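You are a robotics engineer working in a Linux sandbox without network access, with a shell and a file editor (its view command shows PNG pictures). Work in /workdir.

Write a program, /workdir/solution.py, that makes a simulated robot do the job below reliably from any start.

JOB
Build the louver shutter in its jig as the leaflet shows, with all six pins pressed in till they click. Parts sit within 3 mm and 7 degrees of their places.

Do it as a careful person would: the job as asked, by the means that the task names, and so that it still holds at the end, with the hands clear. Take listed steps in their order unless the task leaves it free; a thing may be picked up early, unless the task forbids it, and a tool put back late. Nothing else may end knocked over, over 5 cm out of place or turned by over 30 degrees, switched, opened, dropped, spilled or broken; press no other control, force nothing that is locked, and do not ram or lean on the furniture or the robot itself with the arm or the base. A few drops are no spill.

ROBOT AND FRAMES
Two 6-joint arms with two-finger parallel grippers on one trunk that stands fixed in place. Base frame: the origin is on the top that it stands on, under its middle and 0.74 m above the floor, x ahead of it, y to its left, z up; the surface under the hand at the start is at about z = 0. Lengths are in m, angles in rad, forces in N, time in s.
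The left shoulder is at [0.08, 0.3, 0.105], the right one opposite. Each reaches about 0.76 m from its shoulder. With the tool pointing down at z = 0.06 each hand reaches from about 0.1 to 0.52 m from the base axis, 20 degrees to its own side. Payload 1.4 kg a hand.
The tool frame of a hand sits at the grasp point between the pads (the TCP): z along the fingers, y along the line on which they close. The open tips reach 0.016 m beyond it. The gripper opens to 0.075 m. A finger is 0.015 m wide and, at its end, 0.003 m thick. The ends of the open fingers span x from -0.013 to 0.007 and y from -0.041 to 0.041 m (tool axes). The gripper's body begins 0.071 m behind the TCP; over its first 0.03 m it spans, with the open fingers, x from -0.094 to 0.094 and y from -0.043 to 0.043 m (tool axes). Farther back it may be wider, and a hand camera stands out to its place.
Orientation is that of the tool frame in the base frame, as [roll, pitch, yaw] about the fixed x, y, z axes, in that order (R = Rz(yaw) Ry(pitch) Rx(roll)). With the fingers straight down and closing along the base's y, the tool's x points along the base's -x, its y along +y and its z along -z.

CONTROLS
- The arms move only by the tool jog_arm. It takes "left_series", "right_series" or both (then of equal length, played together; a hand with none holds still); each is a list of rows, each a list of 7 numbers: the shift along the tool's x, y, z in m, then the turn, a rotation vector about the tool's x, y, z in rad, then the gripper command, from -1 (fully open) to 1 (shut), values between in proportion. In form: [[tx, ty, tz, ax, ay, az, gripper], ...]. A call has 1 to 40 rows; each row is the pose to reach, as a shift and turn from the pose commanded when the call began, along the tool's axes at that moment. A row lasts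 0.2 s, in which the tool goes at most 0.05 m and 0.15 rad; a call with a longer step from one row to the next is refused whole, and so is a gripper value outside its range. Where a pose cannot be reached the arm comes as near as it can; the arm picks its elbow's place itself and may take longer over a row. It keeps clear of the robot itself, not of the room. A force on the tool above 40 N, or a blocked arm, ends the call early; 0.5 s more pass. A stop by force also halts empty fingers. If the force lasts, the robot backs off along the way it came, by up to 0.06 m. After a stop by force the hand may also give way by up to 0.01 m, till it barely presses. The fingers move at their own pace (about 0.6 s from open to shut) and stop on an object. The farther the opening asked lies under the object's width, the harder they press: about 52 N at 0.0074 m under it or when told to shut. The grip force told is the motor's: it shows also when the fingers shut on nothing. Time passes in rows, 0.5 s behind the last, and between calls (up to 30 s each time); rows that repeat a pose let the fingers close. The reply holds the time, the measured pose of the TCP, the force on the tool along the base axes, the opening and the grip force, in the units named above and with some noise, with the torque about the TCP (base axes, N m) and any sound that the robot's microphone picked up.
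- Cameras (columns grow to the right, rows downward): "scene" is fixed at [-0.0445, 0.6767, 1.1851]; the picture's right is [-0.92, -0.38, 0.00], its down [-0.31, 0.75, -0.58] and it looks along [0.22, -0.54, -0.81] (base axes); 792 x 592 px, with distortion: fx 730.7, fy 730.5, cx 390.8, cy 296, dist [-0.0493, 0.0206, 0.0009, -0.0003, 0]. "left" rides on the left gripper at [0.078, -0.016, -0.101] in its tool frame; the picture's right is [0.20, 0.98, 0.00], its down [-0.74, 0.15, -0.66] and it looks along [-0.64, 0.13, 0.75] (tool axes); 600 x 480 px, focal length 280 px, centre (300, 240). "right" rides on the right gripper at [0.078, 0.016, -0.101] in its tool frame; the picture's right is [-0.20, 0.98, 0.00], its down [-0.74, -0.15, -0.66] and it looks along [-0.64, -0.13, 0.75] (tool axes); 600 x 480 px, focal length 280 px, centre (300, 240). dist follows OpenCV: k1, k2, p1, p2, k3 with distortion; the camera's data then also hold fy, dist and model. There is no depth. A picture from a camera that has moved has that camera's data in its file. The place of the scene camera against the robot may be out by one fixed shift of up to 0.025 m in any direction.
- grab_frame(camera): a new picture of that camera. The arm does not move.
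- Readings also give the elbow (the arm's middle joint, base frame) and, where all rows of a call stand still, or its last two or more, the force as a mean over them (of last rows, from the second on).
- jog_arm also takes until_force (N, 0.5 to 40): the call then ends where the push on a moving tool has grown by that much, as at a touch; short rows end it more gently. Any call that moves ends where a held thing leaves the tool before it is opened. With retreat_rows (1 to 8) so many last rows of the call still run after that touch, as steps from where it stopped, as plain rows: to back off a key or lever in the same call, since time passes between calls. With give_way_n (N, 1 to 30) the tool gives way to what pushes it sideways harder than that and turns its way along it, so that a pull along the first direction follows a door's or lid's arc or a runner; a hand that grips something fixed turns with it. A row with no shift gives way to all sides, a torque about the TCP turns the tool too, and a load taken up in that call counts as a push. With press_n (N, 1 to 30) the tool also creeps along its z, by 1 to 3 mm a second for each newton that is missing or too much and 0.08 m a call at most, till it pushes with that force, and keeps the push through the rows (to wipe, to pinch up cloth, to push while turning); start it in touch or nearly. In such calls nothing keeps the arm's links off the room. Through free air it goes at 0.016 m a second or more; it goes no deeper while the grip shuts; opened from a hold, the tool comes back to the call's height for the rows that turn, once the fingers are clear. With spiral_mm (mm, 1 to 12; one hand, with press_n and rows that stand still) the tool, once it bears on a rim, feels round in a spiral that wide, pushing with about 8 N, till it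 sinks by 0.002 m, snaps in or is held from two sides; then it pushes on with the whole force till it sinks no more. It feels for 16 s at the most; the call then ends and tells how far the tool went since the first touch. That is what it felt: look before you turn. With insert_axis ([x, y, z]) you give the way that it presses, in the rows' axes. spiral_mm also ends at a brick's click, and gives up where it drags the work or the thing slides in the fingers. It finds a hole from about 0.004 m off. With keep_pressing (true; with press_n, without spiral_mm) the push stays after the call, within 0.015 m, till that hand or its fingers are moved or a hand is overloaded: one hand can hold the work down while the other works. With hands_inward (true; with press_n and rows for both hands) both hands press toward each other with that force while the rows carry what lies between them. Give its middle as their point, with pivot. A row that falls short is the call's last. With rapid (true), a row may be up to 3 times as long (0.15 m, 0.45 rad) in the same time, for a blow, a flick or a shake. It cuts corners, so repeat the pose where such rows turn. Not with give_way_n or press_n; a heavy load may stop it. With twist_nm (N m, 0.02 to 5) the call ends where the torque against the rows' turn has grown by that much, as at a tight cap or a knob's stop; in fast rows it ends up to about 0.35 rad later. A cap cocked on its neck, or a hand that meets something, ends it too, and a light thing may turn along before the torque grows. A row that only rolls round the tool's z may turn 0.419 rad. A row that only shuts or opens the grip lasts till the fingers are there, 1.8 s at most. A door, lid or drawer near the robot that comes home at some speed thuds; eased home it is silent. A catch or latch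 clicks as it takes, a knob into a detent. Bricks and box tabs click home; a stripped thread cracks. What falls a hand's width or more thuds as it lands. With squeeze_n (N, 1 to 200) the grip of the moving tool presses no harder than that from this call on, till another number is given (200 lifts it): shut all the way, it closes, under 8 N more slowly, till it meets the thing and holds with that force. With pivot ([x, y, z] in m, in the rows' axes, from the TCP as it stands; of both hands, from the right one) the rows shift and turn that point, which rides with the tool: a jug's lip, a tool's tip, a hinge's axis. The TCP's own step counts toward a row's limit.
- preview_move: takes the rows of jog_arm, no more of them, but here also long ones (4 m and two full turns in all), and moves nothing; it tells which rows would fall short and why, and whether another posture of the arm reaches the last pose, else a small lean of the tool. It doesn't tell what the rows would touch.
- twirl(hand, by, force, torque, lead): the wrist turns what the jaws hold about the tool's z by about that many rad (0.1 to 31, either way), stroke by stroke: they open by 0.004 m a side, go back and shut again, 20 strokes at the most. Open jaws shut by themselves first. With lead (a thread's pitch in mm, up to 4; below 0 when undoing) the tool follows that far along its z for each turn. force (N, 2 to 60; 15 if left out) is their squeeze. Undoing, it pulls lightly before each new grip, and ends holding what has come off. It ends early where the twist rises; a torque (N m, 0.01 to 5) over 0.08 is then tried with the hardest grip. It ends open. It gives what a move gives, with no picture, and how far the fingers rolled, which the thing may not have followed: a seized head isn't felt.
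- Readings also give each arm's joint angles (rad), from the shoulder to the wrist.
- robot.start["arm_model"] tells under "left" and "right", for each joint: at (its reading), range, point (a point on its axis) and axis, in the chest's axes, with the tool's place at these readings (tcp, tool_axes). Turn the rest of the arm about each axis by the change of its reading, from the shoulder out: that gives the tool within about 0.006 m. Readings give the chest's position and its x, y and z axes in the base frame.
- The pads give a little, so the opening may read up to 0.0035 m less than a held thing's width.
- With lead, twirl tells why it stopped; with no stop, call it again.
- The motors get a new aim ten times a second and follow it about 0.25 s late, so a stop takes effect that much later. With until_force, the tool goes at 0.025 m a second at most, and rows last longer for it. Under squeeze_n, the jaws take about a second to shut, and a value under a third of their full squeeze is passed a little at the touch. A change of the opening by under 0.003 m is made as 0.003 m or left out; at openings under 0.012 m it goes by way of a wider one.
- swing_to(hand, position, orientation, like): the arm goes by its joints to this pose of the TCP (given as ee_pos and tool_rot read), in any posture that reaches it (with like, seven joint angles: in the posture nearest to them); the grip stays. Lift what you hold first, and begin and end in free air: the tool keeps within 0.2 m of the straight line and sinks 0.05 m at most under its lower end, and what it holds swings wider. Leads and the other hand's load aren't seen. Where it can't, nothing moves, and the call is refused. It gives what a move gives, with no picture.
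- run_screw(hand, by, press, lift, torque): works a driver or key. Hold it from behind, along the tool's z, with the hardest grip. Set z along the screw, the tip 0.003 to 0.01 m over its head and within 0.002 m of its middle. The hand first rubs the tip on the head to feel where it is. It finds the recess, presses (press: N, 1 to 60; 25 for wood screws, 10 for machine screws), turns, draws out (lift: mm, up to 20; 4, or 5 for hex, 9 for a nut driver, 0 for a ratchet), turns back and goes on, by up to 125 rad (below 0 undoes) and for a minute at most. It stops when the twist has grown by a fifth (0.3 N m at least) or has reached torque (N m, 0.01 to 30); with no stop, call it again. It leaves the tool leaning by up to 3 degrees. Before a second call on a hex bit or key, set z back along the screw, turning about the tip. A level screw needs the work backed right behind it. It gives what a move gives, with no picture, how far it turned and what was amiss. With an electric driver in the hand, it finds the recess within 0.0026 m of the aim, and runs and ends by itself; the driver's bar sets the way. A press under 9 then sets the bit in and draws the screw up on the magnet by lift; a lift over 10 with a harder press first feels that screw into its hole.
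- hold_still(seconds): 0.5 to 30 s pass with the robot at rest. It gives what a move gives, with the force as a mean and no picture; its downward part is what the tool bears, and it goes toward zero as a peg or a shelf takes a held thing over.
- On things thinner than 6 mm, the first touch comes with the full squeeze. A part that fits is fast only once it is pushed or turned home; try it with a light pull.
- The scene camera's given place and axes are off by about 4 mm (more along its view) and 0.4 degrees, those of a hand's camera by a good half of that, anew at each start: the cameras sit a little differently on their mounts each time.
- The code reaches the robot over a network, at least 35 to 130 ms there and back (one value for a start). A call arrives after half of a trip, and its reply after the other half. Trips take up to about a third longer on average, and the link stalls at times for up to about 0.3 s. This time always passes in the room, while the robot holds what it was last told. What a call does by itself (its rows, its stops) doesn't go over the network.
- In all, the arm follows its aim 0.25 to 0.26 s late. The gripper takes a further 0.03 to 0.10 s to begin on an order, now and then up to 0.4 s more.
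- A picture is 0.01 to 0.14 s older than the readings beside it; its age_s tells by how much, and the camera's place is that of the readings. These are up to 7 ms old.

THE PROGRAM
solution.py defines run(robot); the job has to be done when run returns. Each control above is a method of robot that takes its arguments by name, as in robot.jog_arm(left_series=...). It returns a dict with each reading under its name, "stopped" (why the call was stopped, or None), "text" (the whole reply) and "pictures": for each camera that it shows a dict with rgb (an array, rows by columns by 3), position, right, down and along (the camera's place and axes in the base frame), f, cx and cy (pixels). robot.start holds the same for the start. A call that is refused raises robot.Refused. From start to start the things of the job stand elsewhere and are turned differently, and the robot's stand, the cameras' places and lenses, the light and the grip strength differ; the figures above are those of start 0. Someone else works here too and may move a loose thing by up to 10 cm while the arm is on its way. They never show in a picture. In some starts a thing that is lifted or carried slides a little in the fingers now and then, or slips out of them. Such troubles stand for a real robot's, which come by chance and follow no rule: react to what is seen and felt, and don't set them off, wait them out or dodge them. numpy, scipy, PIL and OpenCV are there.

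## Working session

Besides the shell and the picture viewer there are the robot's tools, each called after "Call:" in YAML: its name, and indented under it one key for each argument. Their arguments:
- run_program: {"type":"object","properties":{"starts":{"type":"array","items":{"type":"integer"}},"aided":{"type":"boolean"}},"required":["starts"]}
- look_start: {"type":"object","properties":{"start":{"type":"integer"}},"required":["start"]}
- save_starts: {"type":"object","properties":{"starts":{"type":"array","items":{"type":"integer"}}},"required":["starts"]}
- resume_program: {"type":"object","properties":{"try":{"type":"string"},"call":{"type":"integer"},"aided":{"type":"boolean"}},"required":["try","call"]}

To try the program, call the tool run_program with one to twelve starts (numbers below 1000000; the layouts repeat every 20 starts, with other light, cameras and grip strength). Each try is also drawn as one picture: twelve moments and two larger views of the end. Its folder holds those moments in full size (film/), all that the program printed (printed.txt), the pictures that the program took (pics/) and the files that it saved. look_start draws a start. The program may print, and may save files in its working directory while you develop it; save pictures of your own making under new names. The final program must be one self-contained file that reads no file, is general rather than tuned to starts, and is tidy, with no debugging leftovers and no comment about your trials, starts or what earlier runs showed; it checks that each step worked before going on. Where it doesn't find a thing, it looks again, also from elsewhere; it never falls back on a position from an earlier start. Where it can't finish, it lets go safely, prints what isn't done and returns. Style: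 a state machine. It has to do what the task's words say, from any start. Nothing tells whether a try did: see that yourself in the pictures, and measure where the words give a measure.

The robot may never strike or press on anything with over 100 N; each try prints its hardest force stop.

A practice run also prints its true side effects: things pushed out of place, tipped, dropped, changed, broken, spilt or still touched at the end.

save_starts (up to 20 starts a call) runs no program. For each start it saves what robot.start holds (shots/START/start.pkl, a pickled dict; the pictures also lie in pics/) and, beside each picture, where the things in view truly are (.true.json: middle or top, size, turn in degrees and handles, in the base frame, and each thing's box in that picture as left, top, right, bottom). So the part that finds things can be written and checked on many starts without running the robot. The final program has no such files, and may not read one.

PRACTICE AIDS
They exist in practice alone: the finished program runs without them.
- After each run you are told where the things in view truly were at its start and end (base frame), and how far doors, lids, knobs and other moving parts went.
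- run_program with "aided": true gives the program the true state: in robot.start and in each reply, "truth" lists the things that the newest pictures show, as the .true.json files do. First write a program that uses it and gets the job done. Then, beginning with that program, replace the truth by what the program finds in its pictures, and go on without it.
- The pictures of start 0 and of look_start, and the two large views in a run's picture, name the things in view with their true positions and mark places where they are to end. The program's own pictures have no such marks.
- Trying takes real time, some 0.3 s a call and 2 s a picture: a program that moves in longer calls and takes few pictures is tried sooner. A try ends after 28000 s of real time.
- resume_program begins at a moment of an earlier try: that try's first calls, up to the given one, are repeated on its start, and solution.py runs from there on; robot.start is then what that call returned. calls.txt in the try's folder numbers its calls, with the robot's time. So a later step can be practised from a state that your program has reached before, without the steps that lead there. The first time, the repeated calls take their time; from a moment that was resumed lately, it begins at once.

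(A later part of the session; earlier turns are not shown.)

```bash
cd /workdir; cat src/d_chain.py src/e_arm.py
```

```text
# ---------------------------------------------------------------- kinematics

def turned(axis, angles, vectors):
    return (turns(axis, angles) @ np.asarray(vectors)[..., None])[..., 0]


def angle_about(axis, u, v):
    return np.arctan2(np.cross(u, v) @ axis, np.sum(u * v, -1) - (u @ axis) * (v @ axis))


class Chain:
    """An arm of a yaw joint, three parallel pitch joints, a wrist yaw and a roll, in the base frame."""

    # Distances that the camera, the middle of the hand and the wrist have to keep.
    FROM_UPPER_ARM, FROM_MAST = np.array([0.068, 0.12, 0.068]), np.array([0.065, 0.11, 0.075])

    def __init__(self, model, chest, camera):
        self.balls = np.array([camera + (0.005, 0, -0.014), (-0.015, 0, -0.057), (0, 0, -0.18)])
        joints = [k for k, (low, high) in enumerate(model["range"]) if high > low]
        self.home, self.limits = np.array(model["at"])[joints], np.array(model["range"])[joints]
        self.points = apply(chest, np.array(model["point"])[joints])
        self.axes = unit(np.array(model["axis"])[joints] @ chest[:3, :3].T)
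        self.tool = chest @ pose(model["tcp"], Rotation.from_matrix(np.transpose(model["tool_axes"])).as_matrix())
        self.upper = self.points[2] - self.points[1]
        self.wrist = self.points[5] + self.axes[5] * ((self.points[4] - self.points[5]) @ self.axes[5])

    def forward(self, q):
        """The tool's pose, and the points and axes of the joints."""
        T, points, axes = np.eye(4), [], []
        for point, axis, angle in zip(self.points, self.axes, q - self.home):
            points.append(apply(T, point))
            axes.append(T[:3, :3] @ axis)
            T = T @ about(point, np.r_[0, 0, 0, angle * axis])
        return T @ self.tool, np.array(points), np.array(axes)

    def solve(self, T):
        """Joint angles for one pose or a stack of them, and how far the arm is from being stretched out."""
        p, a, n = self.points, self.axes, self.axes[1]
        G = T @ inverse(self.tool)
        wrist = G[..., :3, :3] @ self.wrist + G[..., :3, 3] - p[0]
        yaw = angle_about(a[0], self.wrist - p[0], wrist)
        wrist, R = turned(a[0], -yaw, wrist) + p[0], turns(a[0], -yaw) @ G[..., :3, :3]
        pitch = angle_about(n, np.cross(n, a[5]), np.cross(n, R @ a[5]))
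        span = wrist + turned(n, pitch, p[3] - self.wrist) - p[1]
        upper, fore = self.upper, p[3] - p[2]
        cosine = (np.sum(span ** 2, -1) - upper @ upper - fore @ fore) / (2 * np.linalg.norm(upper) * np.linalg.norm(fore))
        elbow = np.arccos(np.clip(cosine, -1, 1)) - angle_about(n, upper, fore)
        shoulder = angle_about(n, upper + turned(n, elbow, fore), span)
        R = turns(n, -pitch) @ R
        swivel = angle_about(a[4], a[5], R @ a[5])
        roll = angle_about(a[5], a[4], turned(a[4], -swivel, R @ a[4]))
        q = self.home + np.stack([yaw, shoulder, elbow, pitch - shoulder - elbow, swivel, roll], -1)
        middle = self.limits.mean(1)
        q = (q - middle + np.pi) % (2 * np.pi) - np.pi + middle
        return q, 4 * (0.985 - np.abs(cosine))

    def margin(self, q):
        """How far the joints are from their limits and, a centimetre counting as 0.1, the hand from the robot's body."""
        balls, room = apply(self.tool, self.balls), []
        for k in range(5, -1, -1):
            balls = turned(self.axes[k], (q - self.home)[..., k, None], balls - self.points[k]) + self.points[k]
            if k == 2:
                along = np.clip((balls - self.points[1]) @ self.upper / (self.upper @ self.upper), 0, 1)
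                room.append(np.linalg.norm(balls - self.points[1] - along[..., None] * self.upper, axis=-1) - self.FROM_UPPER_ARM)
        room.append(np.linalg.norm(balls[..., :2], axis=-1) - self.FROM_MAST)
        return np.concatenate([q - self.limits[:, 0], self.limits[:, 1] - q, 10 * room[0], 10 * room[1]], -1).min(-1)


class Calibration:
    """A Kalman filter for where an arm stands and how its tool truly lies against its readings.

    The state holds six values each for: the stand, the tool on its flange, the joints' offsets,
    their sag under the hand's weight, and their slack, which is new after every move."""

    SLACK = np.array([2.3, 0.6, 0.6, 0.8, 0.8, 0.8]) * 1e-3

    def __init__(self, chain, stand, q):
        self.chain, self.stand, self.q = chain, stand, q
        self.state, self.shunned = np.zeros(30), []
        deviation = np.r_[0.05, 0.05, 0.005, 0.009, 0.009, 0.04, np.repeat([0.0006, 0.002, 0.005, 0.05, 0.02, 0.06], 3), self.SLACK]
        self.covariance = np.diag(deviation ** 2)

    def follow(self, q, strained=False):
        self.q = q
        self.state[24:] = self.covariance[24:] = self.covariance[:, 24:] = 0
        self.covariance[24:, 24:] = np.diag((self.SLACK + 0.008 * strained) ** 2)

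    @property
    def base(self):
        return about(np.zeros(3), self.state[:6]) @ self.stand

    @property
    def flange(self):
        return about(np.zeros(3), self.state[6:12])

    def levers(self, q):
        tool, points, axes = self.chain.forward(q)
        return np.sum(axes * np.cross(apply(tool, (-0.04, 0, -0.11)) - points, -Z), 1)

    def errors(self, q):
        return self.state[12:18] + self.state[18:24] * self.levers(q)

    def tool_at(self, q):
        return self.base @ self.chain.forward(q + self.errors(q))[0] @ self.flange

    def tool(self):
        return self.tool_at(self.q + self.state[24:])

    def readings_for(self, T):
        """The joint readings at which the tool truly has pose T."""
        true = self.chain.solve(inverse(self.base) @ T @ inverse(self.flange))[0]
        return true - self.errors(true - self.state[12:18])

    def posture(self, T):
        """For a pose, or each of a stack: the joints' readings, roughly, and the margin with which it is reached."""
        true, stretch = self.chain.solve(inverse(self.base) @ T @ inverse(self.flange))
        q = true - self.errors(self.q)
        motor = apply_each(T, apply(inverse(self.chain.tool), self.chain.wrist[None]))[..., 0, 1] + 0.05 * np.sin(q[..., 0])
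        from_wall = motor - WALL.boxes[0, 1, 1] - 0.055
        return q, np.minimum(np.minimum(stretch, 10 * from_wall), self.chain.margin(q))

    def margin(self, T):
        return self.posture(T)[1]

    def ease(self, T):
        """Like the margin, but below zero near a limit, never over 0.35, and less for a twisted wrist."""
        q, margin = self.posture(T)
        for shunned in self.shunned:
            margin = np.minimum(margin, np.abs(q - shunned).max(-1) - 0.15)
        return np.minimum(margin - 0.05, 0.35) * (1 - 0.1 * np.abs(q[..., 5]))

    def slopes(self, pivot):
        tool, points, axes = self.chain.forward(self.q + self.errors(self.q))
        tool, points, axes = self.base @ tool, apply(self.base, points), axes @ self.base[:3, :3].T

        def turning(points, axes):
            return np.c_[np.cross(axes, pivot - points), axes].T

        def free(T):
            return np.c_[np.r_[T[:3, :3], np.zeros((3, 3))], turning(T[:3, 3], T[:3, :3].T)]

        joints = turning(points, axes)
        return np.c_[free(np.eye(4)), free(tool), joints, joints * self.levers(self.q), joints]

    def doubt(self, pivot):
        slopes = self.slopes(pivot)
        return slopes @ self.covariance @ slopes.T

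    def learn(self, mount, camera, information, play=0):
        """Takes in the pose of the hand's camera as a picture gave it."""
        noise = np.linalg.inv(information + np.linalg.inv(spread(50, 20))) + spread(0.12, 0.035) + play
        prior = self.state.copy()
        for _ in range(3):
            believed = self.tool() @ mount
            slopes = self.slopes(believed[:3, 3])
            gain = self.covariance @ slopes.T @ np.linalg.inv(slopes @ self.covariance @ slopes.T + noise)
            self.state = prior + gain @ (gap(believed, camera) + slopes @ (self.state - prior))
        self.covariance -= gain @ slopes @ self.covariance
        self.covariance = (self.covariance + self.covariance.T) / 2


# ---------------------------------------------------------------- the arms

class Trouble(Exception):
    """A step did not work out; the state machine decides what to try next."""


class Missing(Trouble):
    """A part is not where it was taken to be."""

    def __init__(self, part):
        super().__init__(f"a {part.kind} is not where it was")
        self.part = part


def read_pose(reply, side):
    return pose(reply[side + "_ee_pos"], Rotation.from_euler("xyz", reply[side + "_tool_rot"]).as_matrix())


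def camera_pose(picture):
    axes = np.c_[picture["right"], picture["down"], picture["along"]]
    return pose(picture["position"], Rotation.from_matrix(axes).as_matrix())


class Arm:
    """Moves one hand to true poses in the jig's frame, allowing for its joints' errors and friction."""

    STICTION = np.array([4, 7, 7, 14, 13, 11]) * 1e-3       # how far a command may lead a joint that stands still
    SIGNS = np.array(list(product(SIDES, repeat=6)))

    def __init__(self, robot, side, scene):
        start = robot.start
        self.robot, self.side, self.scene = robot, side, scene
        self.aim = read_pose(start, side)                   # the pose last commanded
        self.mount = inverse(self.aim) @ camera_pose(start["pictures"][side])
        self.chain = Chain(start["arm_model"][side], pose(start["chest position"], np.transpose(start["chest axes"])), self.mount[:3, 3])
        self.model = Calibration(self.chain, np.eye(4), self.chain.solve(self.aim)[0])
        self.bias = np.zeros(6)
        self.asked = self.opening = start[side + "_opening"]
        self.reply, self.heard = start, ""
        self.held, self.in_hand, self.grip = None, np.eye(4), None
        self.play = 1.0                                     # how unsure the held part's place in the fingers is
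        self.failures = []                                  # poses at which a pick came to nothing
        self.hand = Body("hand", hand_shape(75), pose(Z))
        scene.append(self.hand)

    @property
    def tool(self):
        return self.model.tool()

    @property
    def others(self):
        return [body for body in self.scene if body not in (self.held, self.hand)]

    @property
    def force(self):
        return np.linalg.norm(self.reply[self.side + "_wrist_force"])

    def reaches(self, T, margin=0.02):
        return self.model.margin(T) > margin

    def take_reading(self, reply, strained=False):
        self.reply, self.opening = reply, reply[self.side + "_opening"]
        self.heard += str(reply.get("heard", ""))
        self.model.follow(self.chain.solve(read_pose(reply, self.side))[0], strained)
        self.carry()

    def carry(self):
        self.hand.pose, self.hand.shape = self.tool, hand_shape(round(self.opening / MM))
        if self.held is not None:
            self.held.pose, self.held.aloft = self.tool @ self.in_hand, True

    def hold(self, body, in_hand):
        self.held, self.in_hand = body, in_hand
        self.carry()

    def jog(self, aims, strained=False, **options):
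        """Sends commanded poses as rows, with more rows in between where a step is too long."""
        grip = float(np.clip(1 - 2 * self.asked / FULL_OPENING, -1, 1))
        steps = []
        for before, aim in zip([self.aim] + aims, aims):
            size = gap(before, aim)
            count = int(max(np.linalg.norm(size[:3]) / 0.045, np.linalg.norm(size[3:]) / 0.14)) + 1
            steps += [between(before, aim, (k + 1) / count) for k in range(count)]
        for first in range(0, len(steps), 40):
            moves = [inverse(self.aim) @ aim for aim in steps[first:first + 40]]
            rows = [[*map(float, move[:3, 3]), *map(float, turn_of(move[:3, :3])), grip] for move in moves]
            reply = self.robot.jog_arm(**{self.side + "_series": rows}, **options)
            self.aim = steps[first + len(rows) - 1]
            self.take_reading(reply, strained)
            if reply["stopped"]:
                self.aim = read_pose(reply, self.side)
                self.take_reading(self.robot.hold_still(seconds=0.8), strained)
            if self.held is not None and self.opening < self.grip.width - 4 * MM:
                part, self.held = self.held, None
                raise Missing(part)
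            if reply["stopped"]:
                return False
            if "out of reach" in reply["text"]:
                self.anchor()
                return first + 40 >= len(steps)
        return True

    def anchor(self):
        """Commands the pose that the tool has, so that it is known again what the rows count from."""
        self.aim = read_pose(self.reply, self.side)
        position, orientation, joints = (self.reply[self.side + name] for name in ("_ee_pos", "_tool_rot", "_joint angles"))
        self.take_reading(self.robot.swing_to(hand=self.side, position=position, orientation=orientation, like=joints))

    def follow(self, path, tremor=(), **options):
        """Takes the joints along a path. A tremor, which hardly moves the tool, frees them from their friction."""
        path = np.array(path) + self.bias
        if len(tremor):
            tool, points, axes = self.chain.forward(path[-1])
            patterns = self.SIGNS * self.STICTION
            quietest = np.linalg.norm(patterns @ np.cross(axes, tool[:3, 3] - points), axis=1).argmin()
            path += np.outer(tremor * (-1) ** np.arange(len(path)), patterns[quietest])
        return self.jog([self.chain.forward(q)[0] for q in path], **options)

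    def line(self, goals, step):
        """The joints' path along straight lines as far as it is in reach, and whether all of it is."""
        steps = [self.tool]
        for goal in goals:
            before = steps[-1]
            size = gap(before, goal)
            count = int(max(np.linalg.norm(size[:3]), 0.1 * np.linalg.norm(size[3:])) / step) + 1
            steps += [between(before, goal, (k + 1) / count) for k in range(count)]
        margin = self.model.margin(np.array(steps))
        reached = np.cumprod(margin[1:] > min(margin[0], 0) - 0.02).sum()
        return [self.model.readings_for(T) for T in steps[1:reached + 1]], reached == len(steps) - 1

    def slide(self, goal, step=0.006):
        """Moves briskly in a straight line toward the goal, as far as the arm reaches."""
        path = self.line([goal], step)[0]
        return bool(path) and self.follow(path)

    def creep(self, *goals, step=0.002, tremor=2.0, **options):
        """Moves slowly and exactly through the goals, with a tremor that dies away at the last."""
        path, whole = self.line(goals, step)
        if not whole:
            raise Trouble("a straight move is out of reach")
        return self.follow(path + path[-1:] * 11, np.r_[np.full(len(path), tremor), np.linspace(tremor, 0, 12)[1:]], **options)

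    def settle(self, goal, tolerance=1.2 * MM, step=0.004):
        """Creeps to a pose in free air until the readings say that it is reached, and learns how the arm droops."""
        for _ in range(4):
            if not self.creep(goal, step=step, tremor=2.4):
                raise Trouble("the arm was stopped")
            miss = gap(self.tool, goal)
            self.bias += 0.3 * np.clip(self.model.readings_for(goal) - self.model.q, -0.006, 0.006)
            if np.linalg.norm(miss[:3]) + 0.04 * np.linalg.norm(miss[3:]) < tolerance:
                return
            self.make_sure_of(goal, 0.007)

    def outer_points(self):
        points = np.concatenate([hand_points(round(max(self.opening, self.asked) / MM)), WRIST])
        if self.held is not None:
            points = np.concatenate([points, apply(self.in_hand, self.held.shape.points)])
        return points

    def way_to(self, goal):
        """A path of the joints through free air: straight, or with the shoulder raised, or bent at random."""
        start, end = self.model.q, self.model.readings_for(goal)
        count = int(max(np.linalg.norm(gap(self.tool, goal)[:3]) / 0.025, np.abs(end - start).max() / 0.1)) + 3
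        points, others = self.outer_points(), self.others
        bends = [-lift * np.eye(6)[1] for lift in np.arange(0, 0.5, 0.05)]
        bends += [RANDOM.normal((0, -0.15, 0, 0, 0, 0), size * np.array([1, 1, 1, 1, 1, 2])) for size in np.linspace(0.1, 0.4, 150)]
        for k, bend in enumerate(bends):
            phase = np.linspace(0, np.pi, count + 1 + int(np.abs(bend).max() / 0.04))
            path = start + np.outer((1 - np.cos(phase)) / 2, end - start) + np.outer(np.minimum(1.6 * np.sin(phase), 1), bend)
            margin = self.chain.margin(path)
            if margin.min() < min(margin[0], margin[-1], 0) - 0.03:
                continue
            steps = np.array([self.model.tool_at(q) for q in path])
            room = clearance(apply_each(steps, points), others).min(1)
            slopes = [room[end] + 0.2 * np.linalg.norm(steps[:, :3, 3] - steps[end, :3, 3], axis=1) for end in (0, -1)]
            if np.all(room > np.minimum(np.minimum(*slopes), 0.025 if k < 60 else 0.014) - 0.002):
                return path[1:]
        raise Trouble("there is no free way")

    def travel(self, goal):
        if not self.reaches(goal, 0):
            raise Trouble("a pose is out of reach")
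        if not self.follow(self.way_to(goal)):
            raise Trouble("the arm was stopped on its way")
        self.make_sure_of(goal, 0.02)

    def make_sure_of(self, goal, tolerance):
        """Where the robot keeps the hand from a pose, that posture is shunned from now on."""
        if np.linalg.norm(gap(self.tool, goal)[:3]) > tolerance:
            self.model.shunned.append(self.model.readings_for(goal))
            raise Trouble("the arm falls short")

    def open_to(self, opening):
        self.asked = opening
        self.jog([self.aim] * 3)

    def let_go(self, opening):
        if self.held is not None:
            self.held.aloft, self.held = False, None
        self.open_to(opening)

    def withdraw(self, distance):
        self.slide(self.tool @ pose(distance * self.grip.away))

    def rise(self, distance):
        self.slide(shifted(self.tool, distance * Z), step=0.005)

    @contextmanager
    def backing_off(self, distance):
        """Whatever goes wrong at close quarters, the hand first leaves the way it came."""
        try:
            yield
        except Trouble:
            self.withdraw(distance)
            raise

    def park(self):
        spot = np.array([-0.02, 0.43 if self.side == "left" else -0.43, 0.14])
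        outward = spot - apply(self.model.base, self.chain.points[0])
        goal = pose(spot, upright(np.arctan2(outward[1], outward[0]), 0.12))
        if np.linalg.norm(gap(self.tool, goal)[:3]) > 0.03:
            self.travel(goal)

    def view_of(self, picture):
        view = View(picture, self.mount)
        view.hidden = hand_mask(view, self.opening)
        view.camera = self.tool @ self.mount
        return view

    def picture(self):
        time.sleep(0.15)                                    # a picture is older than the readings beside it
        return self.robot.grab_frame(camera=self.side)["pictures"][self.side]

    def snap(self):
        return self.view_of(self.picture())

    def orient(self, view, landmarks, play, widen=1.0):
        """Corrects the arm's calibration by the landmarks as the view shows them; tells whether it did."""
        rest = [body for body in self.others if body not in landmarks]
        doubt = widen * (2 * self.model.doubt(view.eye) + spread(0.5, 0.15) + play)
        match = locate_camera(view, landmarks, rest, [] if self.held is None else [self.held], doubt)
        good = match.count >= (45 if len(landmarks) == 1 else 30) and match.share > 0.55
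        if good:
            self.model.learn(self.mount, view.camera, match.information, play)
            self.carry()
        view.camera = self.tool @ self.mount
        return good

    def look(self, frame=None):
        """Takes a picture and orients the arm by the jig, or by the frame, which has some play in it, if enough of that shows."""
        view, jig = self.snap(), [body for body in self.scene if body.fixed]
        view.oriented = (frame is not None and self.orient(view, [frame], FRAME_PLAY)
                         or self.orient(view, jig, 0) or self.orient(view, jig, 0, 10))
        return view

    def find_jig(self, picture):
        """Calibrates the camera on the fingers and finds the jig without knowing where it stands."""
        mount, match = locate_mount(picture, self.mount, self.opening)
        if match.share < 0.75:
            return False
        self.mount = mount
        view = self.view_of(picture)
        camera = view.camera = self.chain.forward(self.model.q)[0] @ mount
        shown = [body for body in self.scene if len(body.shape.edges)]
        tried = []
        for guess in jig_guesses(view, shown):
            view.camera = inverse(guess) @ camera
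            match = locate_camera(view, shown, [], [], spread(12, 2.5))
            tried.append((match.count * match.share, match, view.camera, guess))
        _, match, camera, guess = max(tried, key=lambda t: t[0])
        if match.count < 200 or match.share < 0.7:
            return False
        self.model = Calibration(self.chain, pose(-guess[:3, 3]), self.model.q)
        self.model.learn(mount, camera, match.information)
        self.carry()
        return True
```

```bash
cd /workdir; cat src/f_plan.py
```

```text
# ---------------------------------------------------------------- grips and plans

HALF_TURNS = np.array([np.eye(4)] + [pose(rotation=turn(np.pi * axis)) for axis in (X, Y, Z)])
SPINS = np.array([pose(rotation=turn(angle * DEG * Z)) for angle in range(0, 360, 10)])


class Grip:
    """A way to hold a part: the tool's pose in the part's frame, and the way back in the tool's own."""

    def __init__(self, place, away, width, opening, cost, spot):
        self.pose, self.away, self.width, self.opening, self.cost, self.spot = place, away, width, opening, cost, spot

    @property
    def final(self):
        """Whether a part can be fitted with this grip."""
        return self.spot in ("sides", "end")

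    def on(self, part_pose, back=0.0):
        return part_pose @ self.pose @ pose(back * self.away)

    def turned(self, symmetry):
        return Grip(symmetry @ self.pose, self.away, self.width, self.opening, self.cost, self.spot)


def plank_grips(shape, spot, opening, depths, alongs):
    """Grips on a plank's "sides", as it is fitted, or on its "top" and bottom; earlier values are preferred."""
    quarter = int(spot == "top")
    width, height = np.roll(shape.boxes[0, 1, 1:], quarter)
    grips = []
    for (i, along), (k, depth), pitch in product(enumerate(alongs), enumerate(depths), np.arange(-3, 7) * 0.1):
        R = upright(0, pitch)
        place = pose((along * MM - TIP * R[0, 2], 0, height - depth * MM - np.min(TIP_CORNERS @ R[2])), R)
        grips.append(Grip(pose(rotation=turn(quarter * 90 * DEG * X)) @ place, R[2], 2 * width, opening * MM,
                          0.2 * i + 0.3 * k + abs(pitch) + 2 * pitch ** 2 + quarter, spot))
    return grips


def pin_grips():
    """Grips on a pin's "shank", from its side or its point, on its "head" from the side, and on that from the "end"."""
    grips = []

    def add_shank(place, away, cost):
        grips.extend(Grip(place, away, 5.6 * MM, opening * MM, cost + extra, "shank") for opening, extra in ((21, 0), (14, 0.3), (10, 1.2)))

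    pad = np.concatenate([finger_slice(z, 1, 0, 0.5) for z in np.arange(-8, 15.6, 0.5)]) * MM
    level = pose(rotation=turn(90 * DEG * Y))
    for backward, pitch, depth in product((0, 1), np.arange(-30, 31, 10) * DEG, (5, 3.5)):
        R = upright(np.pi * backward, pitch)
        along, _, height = R @ pad.T
        lift = -depth * MM - height.min()
        at_axis, by_head = along[height + lift < 0], along[height + lift < 7.5 * MM]
        cost = 0.2 * (5 - depth) + 0.5 * abs(pitch) + 3 * max(abs(pitch) - 0.35, 0)
        shift = 3 * MM - by_head.min()
        contact = 11.8 * MM - shift - at_axis.min()
        if contact > 4.5 * MM:
            add_shank(level @ pose((shift, 0, lift), R), R[2], cost + 0.5 * backward + 0.1 * (8.8 - contact / MM))
        place, cost = level @ pose((-1.2 * MM - at_axis.max(), 0, lift), R), cost + (0 if backward else 1.3 - pitch)
        grips += [Grip(place, R[2], 15 * MM, opening * MM, cost + extra, "head") for opening, extra in ((23, 0), (19, 0.9))]
    for tilt in np.array([0, 20, -20, 38, -38]) * DEG:
        R, point = turn(tilt * Y), np.array([(1 + 6 * tilt) * MM, 0, TIP])
        origin = point + R[:, 2] * (np.max((TIP_CORNERS - point) @ R[:, 2]) + 3 * MM)
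        add_shank(inverse(pose(origin, R)), -R[:, 2], 0.2 + 0.3 * abs(tilt))
    for tilt in np.array([0, 10, 20, 30, 38, 44]) * DEG:
        R, point = turn(tilt * Y) @ DOWN, np.array([(1 + 6 * tilt) * MM, 0, TIP])
        origin = point + R[:, 2] * (np.min((TIP_CORNERS - point) @ R[:, 2]) - 1.5 * MM)
        grips.append(Grip(inverse(pose(origin, R)), R[:, 2], 15 * MM, 24 * MM, 3 * tilt ** 2, "end"))
    return grips


class Kind:
    """What there is to know for handling one kind of part; lengths count along a seat's z."""

    def __init__(self, symmetries, grips, hover, shortfall=0.0):
        self.symmetries, self.basic_grips, self.hover, self.shortfall = symmetries, grips, hover, shortfall
        self.grips = [grip.turned(symmetry) for grip in grips for symmetry in symmetries]


KINDS = {
    "rail": Kind(HALF_TURNS, plank_grips(RAIL, "sides", 48, (13,), (-15, 0, 15, -35, 35))
                 + plank_grips(RAIL, "top", 46, (13,), (0, -35, 35)), 0.045),
    "slat": Kind(HALF_TURNS, plank_grips(SLAT, "sides", 22, (9, 6), (-15, 0, 15, -35, 35))
                 + plank_grips(SLAT, "top", 43, (8, 4.5), (0, -25, 25, -45, 45)), 0.068, 0.023),
    "strip": Kind(HALF_TURNS, plank_grips(STRIP, "sides", 46, (6,), (0, -20, 20, -45, 45))
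                  + plank_grips(STRIP, "top", 24, (12,), (0, -50, 50)), 0.03),
    "pin": Kind(SPINS, pin_grips(), 0.035),
}


def hand_room(tools, opening, bodies):
    """How far the hand stays from the bodies at the tightest of the poses."""
    return clearance(apply_each(np.array(tools), hand_points(round(opening / MM))), bodies).min()


def obstacles(arm, part):
    return [body for body in arm.scene if body.kind != "hand" and body is not part]


def shortfall(arm, part, seat, in_hand, width):
    """How far before its seat a part has to be let go for the hand to stay clear; None if too far."""
    for short in np.r_[np.arange(0, KINDS[part.kind].shortfall, 3 * MM), KINDS[part.kind].shortfall]:
        if hand_room([seat @ pose(short * Z) @ inverse(in_hand)], width, obstacles(arm, part)) > (0.5 * MM if short else -0.5 * MM):
            return short
    return None


def berth(arm, part, seat, in_hand, width):
    """The cost of fitting a part as it lies in a hand, and its pose in the hand as the seat has it."""
    kind = KINDS[part.kind]
    grips = kind.symmetries @ inverse(in_hand)
    ease = np.minimum(*(arm.model.ease(seat @ pose(height * Z) @ grips) for height in (0, kind.hover)))
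    ease[(seat @ grips)[:, 2, 2] > -0.55] = -1
    for k in np.argsort(-ease)[:6]:
        short = shortfall(arm, part, seat, inverse(grips[k]), width) if ease[k] > 0 else None
        if short is not None:
            return 3 * (0.35 - ease[k]) + 10 * short, inverse(grips[k])
    return np.inf, None


def fitting_grips(arm, part, seat):
    """The grips with which an arm could fit a part, each with its cost."""
    costs = [(grip.cost + berth(arm, part, seat, inverse(grip.pose), grip.width)[0], grip) for grip in KINDS[part.kind].basic_grips if grip.final]
    return [(cost, grip) for cost, grip in costs if cost < np.inf]


def pick_grips(arm, part):
    """The grips with which an arm reaches a resting part from above, each with its cost, the cheapest first."""
    grips = [grip for grip in KINDS[part.kind].grips if part.pose[2, :3] @ grip.pose[:3, 2] < -0.65]
    if not grips:
        return []
    tools = np.array([[grip.on(part.pose, back) for grip in grips] for back in (0, 0.035)])
    ease = arm.model.ease(tools).min(0)
    costs = np.array([grip.cost for grip in grips]) + 3 * (0.35 - ease) + 2 * np.abs(tools[0, :, 2, 1])
    for failure in arm.failures:
        costs += np.exp(-np.sum(((tools[0] - failure)[:, :3] / (0.7, 0.7, 0.7, 0.03)) ** 2, (1, 2)))
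    return [(costs[k], grips[k]) for k in np.argsort(costs) if ease[k] > 0]


def pick_room(arm, part, grip):
    lift = (0.5 if part.kind == "pin" else 2) * MM * Z
    tools = [shifted(grip.on(part.pose, back * MM), lift) for back in (0, 2, 7, 15, 30)]
    return hand_room(tools, grip.opening, obstacles(arm, part)) + part.leeway


def plan_pick(arms, parts, seat):
    """The part, arm and grip with which a seat is filled most easily, handovers included; planks go by their turn."""
    final = {arm: min([cost for cost, _ in fitting_grips(arm, parts[0], seat)] + [9]) for arm in arms}
    options = []
    for part, (arm, other) in product(parts, (arms, arms[::-1])):
        for cost, grip in pick_grips(arm, part):
            passed = {"shank": 1 + final[other], "head": 1.5 + final[arm]}.get(grip.spot, min(1 + final[other], 2 + final[arm]))
            cost += part.doubt + (0 if part.kind == "pin" else 4 * parts.index(part))
            options.append((cost + (0 if grip.spot == "sides" else passed), cost, passed, part, arm, grip))
    best, plan = np.inf, None
    for least, cost, passed, part, arm, grip in sorted(options, key=lambda o: o[0]):
        if least >= best:
            break
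        room = pick_room(arm, part, grip)
        if room > 1.2 * MM:
            direct = berth(arm, part, seat, inverse(grip.pose), grip.width)[0] if grip.spot == "sides" else np.inf
            cost += min(direct, passed) + 0.4 * max(4 - room / MM, 0)
            if cost < best:
                best, plan = cost, (part, arm, grip)
    return plan


def plan_touch(arms, part, top):
    """The arm whose shut fingertips get at a point on top of a part most easily, and its tool's pose there."""
    tools = np.array([pose(top, upright(yaw * DEG, pitch)) @ pose((-1 * MM, 0, -TIP)) for yaw in range(0, 360, 30) for pitch in (0, 0.2, 0.4)])
    room = np.array([hand_room([tool], 0, obstacles(arms[0], part)) for tool in tools])
    merit = np.array([arm.model.ease(tools) + 50 * np.minimum(room, 2 * MM) - 0.5 * tools[:, 2, 2] for arm in arms])
    which, k = np.unravel_index(merit.argmax(), merit.shape)
    return arms[which], tools[k]


def room_between_hands(giver, grip):
    """The least gap between the hands while a grip takes over what the giver holds."""
    giving, part = pose(Z), pose(Z) @ giver.in_hand
    closed = [Body("hand", hand_shape(round(width / MM)), T) for width, T in ((giver.grip.width, giving), (grip.width, grip.on(part)))]
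    coming = hand_room([grip.on(part, back * MM) for back in (0, 12, 35)], grip.opening, closed[:1])
    if coming < 2 * MM:
        return coming
    return min(coming, hand_room([giving @ pose(back * MM * giver.grip.away) for back in (0, 12, 35)], giver.grip.opening, closed[1:]))


def meeting(giver, taker, options):
    """The best of the taker's grips, and a pose in the air at which both hands reach the part at ease."""
    middle = apply(giver.model.base, (0.27, 0, 0.16))
    giving = np.array([inverse(giver.in_hand) @ pose(back * giver.grip.away) for back in (0, 0.05)])

    def score(places, chosen):
        total = -2 * places[:, 2, 3] - 0.25 * np.array([options[k][0] for k in chosen])
        taking = np.array([[grip.on(np.eye(4), back) for _, grip in options] for back in (0, 0.06)])[:, chosen]
        ease = []
        for arm, tools in ((giver, places @ giving[:, None]), (taker, places @ taking)):
            ease.append(arm.model.ease(tools).min(0))
            lowest = apply_each(tools[0], HAND_CORNERS)[..., 2].min(1)
            total += 0.12 * -(tools[0] @ arm.mount)[:, 2, 2] - 10 * np.maximum(0.085 - lowest, 0)
        return total + ease[0] + ease[1] + np.where(np.minimum(*ease) > 0.03, 0, 3 * np.minimum(*ease) - 1), np.minimum(*ease)

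    count = 4000
    places = poses(middle + RANDOM.uniform(-1, 1, (count, 3)) * (0.07, 0.1, 0.05), Rotation.from_quat(RANDOM.normal(size=(count, 4))).as_matrix())
    chosen = RANDOM.integers(len(options), size=count)
    for size in (0.3, 0.15, 0.07):
        order = np.argsort(-score(places, chosen)[0])[:30]
        order = np.r_[order, np.repeat(order, 30)]
        nudge = size * RANDOM.normal(size=(len(order), 6)) * (np.arange(len(order)) >= 30)[:, None]
        places = poses(np.clip(places[order, :3, 3] + 0.1 * nudge[:, :3], middle - (0.09, 0.14, 0.06), middle + (0.09, 0.14, 0.07)),
                       Rotation.from_rotvec(nudge[:, 3:]).as_matrix() @ places[order, :3, :3])
        chosen = chosen[order]
    total, ease = score(places, chosen)
    around = obstacles(giver, giver.held)
    for k in np.argsort(-total)[:150]:
        grip = options[chosen[k]][1]
        tools = [grip.on(places[k], back) for back in (0, 0.06)] + list(places[k] @ giving)
        if ease[k] > 0.03 and min(hand_room(tools, 0.03, around), clearance(apply(places[k], giver.held.shape.points), around).min()) > 0.02:
            return grip, places[k]
    return None


def plan_pass(giver, taker, seat):
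    """A handover after which the taker can fit the part, or else one that lets the giver take it anew."""
    kind = KINDS[giver.held.kind]
    relays = [(grip.cost, grip) for grip in kind.basic_grips if grip.spot in ("sides", "shank")]
    for wanted in (fitting_grips(taker, giver.held, seat), relays):
        options = []
        for cost, basic in sorted(wanted, key=lambda w: w[0]):
            if len(options) >= 16 and cost > min(option[0] for option in options) + 0.8:
                break
            for grip in map(basic.turned, kind.symmetries[::max(len(kind.symmetries) // 12, 1)]):
                room = room_between_hands(giver, grip) / MM
                crossed = 1 - abs((giver.in_hand @ grip.pose)[1, 1]) if giver.held.kind == "pin" else 1
                if room > 2:
                    options.append((cost + 0.5 * max(4.5 - room, 0) + 0.05 * max(10 - room, 0) + 0.5 * (1 - crossed), grip))
        options.sort(key=lambda o: o[0])
        for count in (16, 60) if options else ():
            plan = meeting(giver, taker, options[:count])
            if plan is not None:
                return plan
    return None


def in_sight(view, targets, bodies, reach):
    """How squarely from above a view shows each target within a range."""
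    sight = targets - view.eye
    distance = np.linalg.norm(sight, axis=1)
    shown = view.shows(view.project(targets), 25) & (distance < reach) & (cast(view.eye, unit(sight), bodies)[0] > distance - 12 * MM)
    return shown * -sight[:, 2] / distance


def vantage(arms, targets, weights, reach):
    """The arm and pose from which a camera has most of the weighted targets in view within a range."""
    count, best, around = 500, (0, None, None), obstacles(arms[0], None)
    spots = targets[RANDOM.choice(len(targets), count, p=weights / weights.sum())]
    for arm in arms:
        spots[:, 2] = np.maximum(reach * RANDOM.uniform(0.3, 0.45, count), 0.085)
        places = spots + RANDOM.normal(size=(count, 3)) * (0.05, 0.05, 0)
        outward = places - apply(arm.model.base, arm.chain.points[0])
        yaws = np.arctan2(outward[:, 1], outward[:, 0]) + RANDOM.normal(0, 0.6, count)
        tools = poses(places, [upright(yaw, pitch) for yaw, pitch in zip(yaws, RANDOM.uniform(-0.35, 0.6, count))])
        view = arm.view_of(arm.robot.start["pictures"][arm.side])
        for tool in tools[arm.model.ease(tools) > 0.05]:
            view.camera = tool @ arm.mount
            if weights @ in_sight(view, targets, [], reach) > best[0] and hand_room([tool], arm.opening, around) > 0.025:
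                best = max(best, (weights @ in_sight(view, targets, around, reach), arm, tool), key=lambda b: b[0])
    if best[1] is None:
        raise Trouble("no camera gets a view")
    return best[1:]


def resting_place(arm):
    """A pose of the tool at which what it holds lies level and free, away from the frame."""
    part, count = arm.held, 4000
    around, points = obstacles(arm, part), apply(arm.in_hand, part.shape.filling)
    spots = RANDOM.uniform((-0.16, -0.52, 0), (0.22, 0.52, 0), (count, 3))
    level = min((upright(0, pitch) for pitch in np.arange(-0.7, 0.9, 0.02)), key=lambda R: np.ptp(points @ R[2]))
    tools = poses(spots, turns(Z, RANDOM.uniform(-np.pi, np.pi, count)) @ level)
    thirds = depths(tools, points, around).reshape(count, 3, -1).max(2)
    tools[:, 2, 3] = np.maximum(thirds.max(1), depths(tools, TIP_CORNERS, around).max(1)) + 1 * MM
    even = tools[:, 2, 3] - thirds[:, [0, 2]].min(1) < 3.5 * MM
    if part.kind == "pin":
        ground = depths(tools, (0.025 * SPINS[::4, :3, 0]) @ level + arm.in_hand[:3, 3], around)
        even = np.ptp(ground, axis=1) < 1 * MM
    outside = np.all(np.any(np.abs(apply_each(tools, points)[..., :2]) > (0.125, 0.21), axis=2), axis=1)
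    tools = tools[even & outside & (arm.model.ease(tools) > 0.1)]
    others = [body for body in around if body.kind not in ("jig", "frame")]
    for least in (0.02, 0.005):
        for tool in tools[np.argsort(-arm.model.ease(tools))]:
            if clearance(apply(tool, points) + 0.03 * Z, around).min() > 0.02 and clearance(apply(tool, points), others, False).min() > least \
                    and hand_room([shifted(tool, 3 * MM * Z)], arm.grip.opening, around) > 2 * MM:
                return tool
    raise Trouble(f"there is no place to put the {part.kind} down")
```

```bash
cd /workdir; cat src/g_skills.py
```

```text
# ---------------------------------------------------------------- skills

def plausible(match, body, others, least):
    """Whether a picture bears a match out, and it does not just repeat another part of the same kind."""
    middle, alike = apply(match.motion, body.pose[None, :3, 3]), [other for other in others if other.kind == body.kind]
    return match.count >= 15 and match.share >= least and clearance(middle, alike, table=False)[0] > 1 * MM


def refine(arm, view, body, covariances, pivot=None, least=0.6):
    """Moves a body to where the view shows it and tells whether it did; a wider search has to fit clearly better."""
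    others = [other for other in arm.scene if other is not body]
    if body is arm.held and body.shape.hulls:
        view = copy(view)
        view.hidden = np.zeros_like(view.hidden)
    else:
        others.remove(arm.hand)
    best = Match()
    for covariance in covariances:
        match = locate_body(view, body, others, covariance, pivot)
        if plausible(match, body, others, least) and match.merit > best.merit + 12:
            best = match
        least = max(least, 0.7)
    body.pose = best.motion @ body.pose
    if body is arm.held:
        arm.hold(body, inverse(arm.tool) @ body.pose)
    return best.count > 0


def check_held(arm, view):
    """Measures how the held part lies in the fingers, also if it has slid there."""
    axes, pivot = arm.tool[:3, :3], (arm.held.pose if arm.held.kind == "pin" else arm.tool)[:3, 3]
    sizes = np.array([arm.play * np.array([2, 1.3, 1.5]), (9, 4, 6), (14, 8, 18)])
    if arm.held.kind == "slat" and arm.grip.spot == "sides":
        sizes[:2, 1] = np.minimum(sizes[:2, 1], 0.8)        # seen edge-on, it hardly shows how deep it is held
    near, far, very_far = (spread((along, 0.3, deep), (0.3, tilt, 0.3), axes) for along, deep, tilt in sizes)
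    found = refine(arm, view, arm.held, [near, far], pivot, 0.55) or refine(arm, view, arm.held, [very_far], pivot, 0.7)
    arm.play = 0.5 if found else arm.play
    return found


def look_at_frame(arm, frame):
    """A picture by which the frame, with all that is fitted in it, is brought up to date."""
    view, before = arm.look(frame), frame.pose
    if view.oriented and refine(arm, view, frame, [FRAME_PLAY]):
        for body in arm.scene:
            if body.fitted:
                body.pose = frame.pose @ inverse(before) @ body.pose
    return view


def find_plank(views, part, around):
    """Looks for a plank where it last lay and wherever the first of the views has something unaccounted for."""
    best = -np.inf, part.rest
    for guess in [part.rest] + plank_guesses(views[0], part.shape, around):
        ray = np.r_[unit(guess[:3, 3] - views[0].eye), 0, 0, 0] * 3 * MM
        part.pose, covariance = guess, spread((7, 3, 3), (10, 3, 3), guess[:3, :3]) + np.outer(ray, ray)
        matches = {}
        for view in views + views[::-1]:
            match = matches[view] = locate_body(view, part, around, covariance)
            covariance = np.linalg.inv(np.linalg.inv(covariance) + 0.3 * match.information) + spread(0.8, 0.4)
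            found = plausible(match, part, around, 0.72) and match.count >= 40
            part.pose = match.motion @ part.pose
        merit = sum(max(match.merit, -30) for match in matches.values())
        if found and merit > best[0]:
            best = merit, part.pose
    part.pose = best[1]
    return best[0] > -np.inf


def find_pins(views, heads, around):
    """The pins that the views show near the given spots; each explains its part of the pictures, the clearest first."""
    pins = []
    for (score, found), head in sorted(((fit_pin(views, head, around), head) for head in heads), key=lambda fit: -fit[0][0]):
        if score > 0.3 and any(np.linalg.norm(head - head_of(pin)) < 0.05 for pin in pins):
            score, found = fit_pin(views, head, around + pins)
        if score > 0.3:
            pin = Body("pin", PIN, found)
            pin.doubt, pin.views = 3 * max(0.65 - score, 0), views
            tilt = 2 if found[2, 2] > -0.3 else 7
            match = locate_body(views[-1], pin, around + pins, spread((0.8, 0.8, 0.5), (tilt, tilt, 5)), head)
            if match.share > 0.65 and match.count > 25:
                pin.pose = match.motion @ found
            pins.append(pin)
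    return pins


def misfit(part, seat):
    """How far, at its worst, a part is beside its seat and how far it stands proud of it."""
    local, points = inverse(seat) @ part.pose, part.shape.filling
    if part.kind == "pin":
        points = points * Z
    else:
        local = max(local @ HALF_TURNS, key=np.trace)
    moves = apply(local, points) - points
    return np.abs(moves[:, :2]).max(), moves[:, 2].max()


def squared(in_hand, grip, kind):
    """A part's pose in the hand once the pads have squared it and brought it to the middle."""
    R, middle = in_hand[:3, :3], in_hand[:3, 3]
    if kind == "pin":
        return pose(middle * (1, 0, 1), turn(np.cross(R[:, 2], unit(R[:, 2] * (1, 0, 1)))) @ R)
    face = R @ grip.pose[:3, 1]
    return pose(middle * (1, 0, 1), turn(np.cross(face, Y)) @ R)


def close_on(arm, part, grip):
    """Shuts the fingers and makes sure by their opening that they hold the part."""
    arm.open_to(0)
    excess = arm.opening - grip.width + 1 * MM
    rolled = part.kind == "rail" and part.strayed and abs(abs(excess) - 2 * MM) < 0.8 * MM
    if rolled:
        part.pose = part.pose @ pose(rotation=turn(90 * DEG * X))
    if rolled or abs(excess) > 2.5 * MM:
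        arm.let_go(grip.opening)
        raise Trouble(f"the fingers do not have the {part.kind} as planned")
    arm.hold(part, squared(inverse(arm.tool) @ part.pose, grip, part.kind))
    arm.play = 1.3


def sight(arm, part, loose):
    """Looks for a resting part where it is taken to lie, and a little way round."""
    def doubt(size):
        askew = spread(2, (5, 2, 1), part.pose[:3, :3]) if part.strayed else 0
        return spread((1.5 * size, 1.5 * size, 0.3 + 0.2 * size), 0.01) + spread(0.01, size * np.array([0.6, 0.3, 0.6]), part.pose[:3, :3]) + askew

    view = arm.look()
    if part.kind == "pin":
        around, head = obstacles(arm, part), head_of(part)
        heads = [head] + [spot for spot in round_spots(view, around) if np.linalg.norm(spot - head) < 0.025 * loose]
        found = find_pins(part.views + [view], heads, around)
        if not found:
            raise Missing(part)
        part.pose, part.views = found[0].pose, found[0].views[-4:]
    elif not (refine(arm, view, part, [doubt(loose), doubt(3.5)], least=0.65) or refine(arm, view, part, [doubt(7)], least=0.75)):
        raise Missing(part)
    part.rest = part.pose


def pick_up(arm, part, grip):
    def confirm(loose, least_room):
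        planned = part.pose
        sight(arm, part, loose)
        change = gap(planned, part.pose)
        if np.linalg.norm(change[:3]) + 0.05 * np.linalg.norm(change[3:]) > 12 * MM or pick_room(arm, part, grip) < least_room:
            raise Trouble(f"the {part.kind} lies otherwise than planned for")

    arm.asked, arm.grip = grip.opening, grip
    arm.failures.append(grip.on(part.pose))
    arm.travel(grip.on(part.pose, 0.03))
    confirm(1.3, 0.5 * MM)
    with arm.backing_off(0.035):
        if part.kind != "rail" and grip.opening - grip.width < 16 * MM:
            arm.settle(grip.on(part.pose, 0.013))
            confirm(0.6, -0.1 * MM)
        arm.creep(grip.on(part.pose), step=0.003)
        close_on(arm, part, grip)
    arm.failures.pop()
    arm.withdraw(0.04)
    check_held(arm, arm.look())


def roll_aside(arm, pin, tool):
    """Rolls a pin under the shut fingertips, away from what it lies against."""
    aside, axis = unit(np.cross(Z, pin.pose[:3, 2])), apply(pin.pose, np.outer((-14, -7, 0, 7), Z) * MM)
    aside = max((aside, -aside), key=lambda way: clearance(axis + 4 * MM * way, obstacles(arm, pin)).sum())
    arm.asked = 0
    arm.travel(shifted(tool, 0.025 * Z))
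    arm.look()
    arm.settle(shifted(tool, 4 * MM * Z))
    arm.creep(shifted(tool, -2.5 * MM * Z), shifted(tool, 14 * MM * aside - 2.5 * MM * Z), step=0.001, strained=True)
    arm.rise(0.04)
    arm.open_to(0.04)
    pin.pose, pin.views = shifted(pin.pose, 6 * MM * aside), []
    sight(arm, pin, 2)


def put_down(arm):
    part, tool = arm.held, resting_place(arm)
    arm.travel(shifted(tool, 0.035 * Z))
    arm.look()
    arm.creep(tool, step=0.003)
    arm.let_go(arm.grip.opening)
    part.rest = part.pose
    arm.rise(0.04)


def hand_over(giver, taker, grip, place):
    part = giver.held
    giver.travel(place @ inverse(giver.in_hand))
    check_held(giver, giver.look())
    taker.asked, taker.grip = grip.opening, grip
    taker.travel(grip.on(part.pose, 0.045))

    def spot(view, *sizes):
        ray = unit(part.pose[:3, 3] - view.eye)
        axes = np.linalg.svd(ray[None])[2].T
        return refine(taker, view, part, [spread((min(size, 1.5) if part.kind == "pin" else size, size, size), size / 2.5, axes) for size in sizes])

    with taker.backing_off(0.04):
        seen = spot(taker.look(), 2, 6)
        taker.settle(grip.on(part.pose, 0.016))
        if not spot(taker.snap(), 1.5, 4) and not seen:
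            raise Trouble(f"the {taker.side} camera does not show the {part.kind} in the other hand")
        taker.creep(grip.on(part.pose), step=0.003)
        close_on(taker, part, grip)
    giver.let_go(giver.grip.opening)
    giver.withdraw(0.045)
    taker.jog([taker.aim])


class Fitting:
    """Brings a part to its seat in the frame; offsets are in mm along the seat's axes."""

    def __init__(self, arm, frame, seat, part):
        self.arm, self.frame, self.seat, self.part = arm, frame, seat, part

    @property
    def far(self):
        """Which end of a plank points away from the camera."""
        return -np.sign(self.arm.in_hand[0, 0])

    def goal(self, x, y, z, tilt=0.0):
        return self.frame.pose @ self.seat @ place(x, y, z, turn(-tilt * DEG * Y)) @ inverse(self.arm.in_hand)

    def offset(self, along=0):
        return apply(inverse(self.frame.pose @ self.seat) @ self.arm.tool @ self.arm.in_hand, along * MM * X) / MM

    def height(self, along=0):
        return self.offset(along)[2]

    def check(self):
        view = look_at_frame(self.arm, self.frame)
        if not view.oriented or not (check_held(self.arm, view) or self.part.kind == "pin"):
            raise Trouble(f"the picture does not show both the frame and the {self.part.kind} in the hand")
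        return view

    def approach(self, x, y, near, tilt=0.0):
        self.check()
        self.arm.settle(self.goal(x, y, near, tilt))
        return self.check()

    def push(self, *offsets, step=0.0015, highest=np.inf):
        self.arm.play = 1.3
        free = self.arm.creep(*(self.goal(*offset) for offset in offsets), step=step, strained=True)
        if not free or self.height() > highest:
            raise Trouble(f"the {self.part.kind} does not go in")

    def fit(self):
        """Fits the held part and lets it go, or else draws it out again."""
        hover = KINDS[self.part.kind].hover / MM
        self.arm.travel(self.goal(0, 0, hover))
        try:
            opening = getattr(self, self.part.kind)()
        except Trouble:
            self.arm.slide(self.arm.tool @ pose((hover - self.height()) * MM * self.arm.in_hand[:3, 2]), step=0.004)
            raise
        self.arm.let_go(opening)
        self.part.fitted = True
        self.arm.withdraw(0.035)

    def rail(self):
        """The near end goes into its pocket first and is drawn against its back; then the far end comes down."""
        far = self.far
        self.approach(3 * far, 0, 36, 4 * far)
        self.push((3 * far, 0, 34, 4 * far), (3 * far, 0, 25, 4 * far), (-4 * far, 0, 25, 4 * far), step=0.001)
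        self.push((-3 * far, 0, 18), step=0.001, highest=22)
        self.push((0, 0, 14), (0, 0, -2), step=0.002, highest=3.5)
        return 0.04

    def slat(self):
        """Like the rail. Where the hand has no room to follow, it is let go in its grooves and slides home."""
        short = shortfall(self.arm, self.part, self.frame.pose @ self.seat, self.arm.in_hand, self.arm.grip.width)
        if short is None:
            raise Trouble("the hand has no room at this slat's grooves")
        far, short = self.far, short / MM
        self.approach(1.5 * far, -1, 50, 5 * far)
        for start, depth in ((48, 33), (35, 27)):
            self.push((1.5 * far, -1, start, 5 * far), (1.5 * far, -0.8, depth, 5 * far), (-8 * far, -1, depth, 5 * far))
            if self.offset()[0] * far > -6.3:
                break                                       # the groove's back holds it
        self.push((-7 * far, -1, depth - 10), step=0.001)
        self.check()
        if max(self.height(-76), self.height(76)) > 29.5:
            raise Trouble("the slat does not enter its grooves")
        if short < 20:
            self.push((0, 0, 20), (0, 0, short), step=0.002, highest=short + 6)
        return 0.012

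    def strip(self):
        """It comes down a little outside and slides in against the frame's end rails."""
        out = np.sign(self.seat[:3, 3] @ self.seat[:3, 1])
        self.approach(0, 3 * out, 9)
        self.push((0, 3 * out, 1), (0, -1.5 * out, 0.5), (0, -1.5 * out, -1), step=0.001)
        return 0.04

    def pin(self):
        """Its point goes into the strip's hole first and draws that over the frame's."""
        view, seat = self.approach(0, 0, 20), self.frame.pose @ self.seat
        strip = min((body for body in self.arm.scene if body.kind == "strip"), key=lambda body: np.linalg.norm(gap(seat, body.pose)[:3]))
        refine(self.arm, view, strip, [spread((across, along, 0.2), (0.1, 0.1, 0.3 * across)) for across, along in ((0.7, 0.7), (2, 5))])
        holes = apply(inverse(seat) @ strip.pose, np.outer((-170, 0, 170), X) * MM)[:, :2] / MM
        x, y = min(holes, key=np.linalg.norm)
        self.push((x, y, 18), (x, y, 10.5), (0, 0, 10), (0, 0, 6.5), highest=10)
        self.click()
        return 0.022

    def click(self):
        """Pushes harder step by step till the pin clicks, and eases off again."""
        for depth in range(1, -15, -3):
            if not self.arm.creep(self.goal(0, 0, depth), step=0.0015, strained=True) or "snap" in self.arm.heard or self.arm.force > 33:
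                break
        self.arm.slide(self.goal(0, 0, self.height() + 1))

    def press(self, proud):
        """Pushes a part that stands proud home with the shut fingertips."""
        self.arm.asked = 0
        self.arm.travel(self.goal(0, 0, proud + 25))
        look_at_frame(self.arm, self.frame)
        self.arm.settle(self.goal(0, 0, proud + 4))
        if self.part.kind == "pin":
            self.click()
        else:
            self.arm.creep(self.goal(0, 0, -2), step=0.0015, strained=True)
        self.arm.slide(self.goal(0, 0, proud + 25))
```

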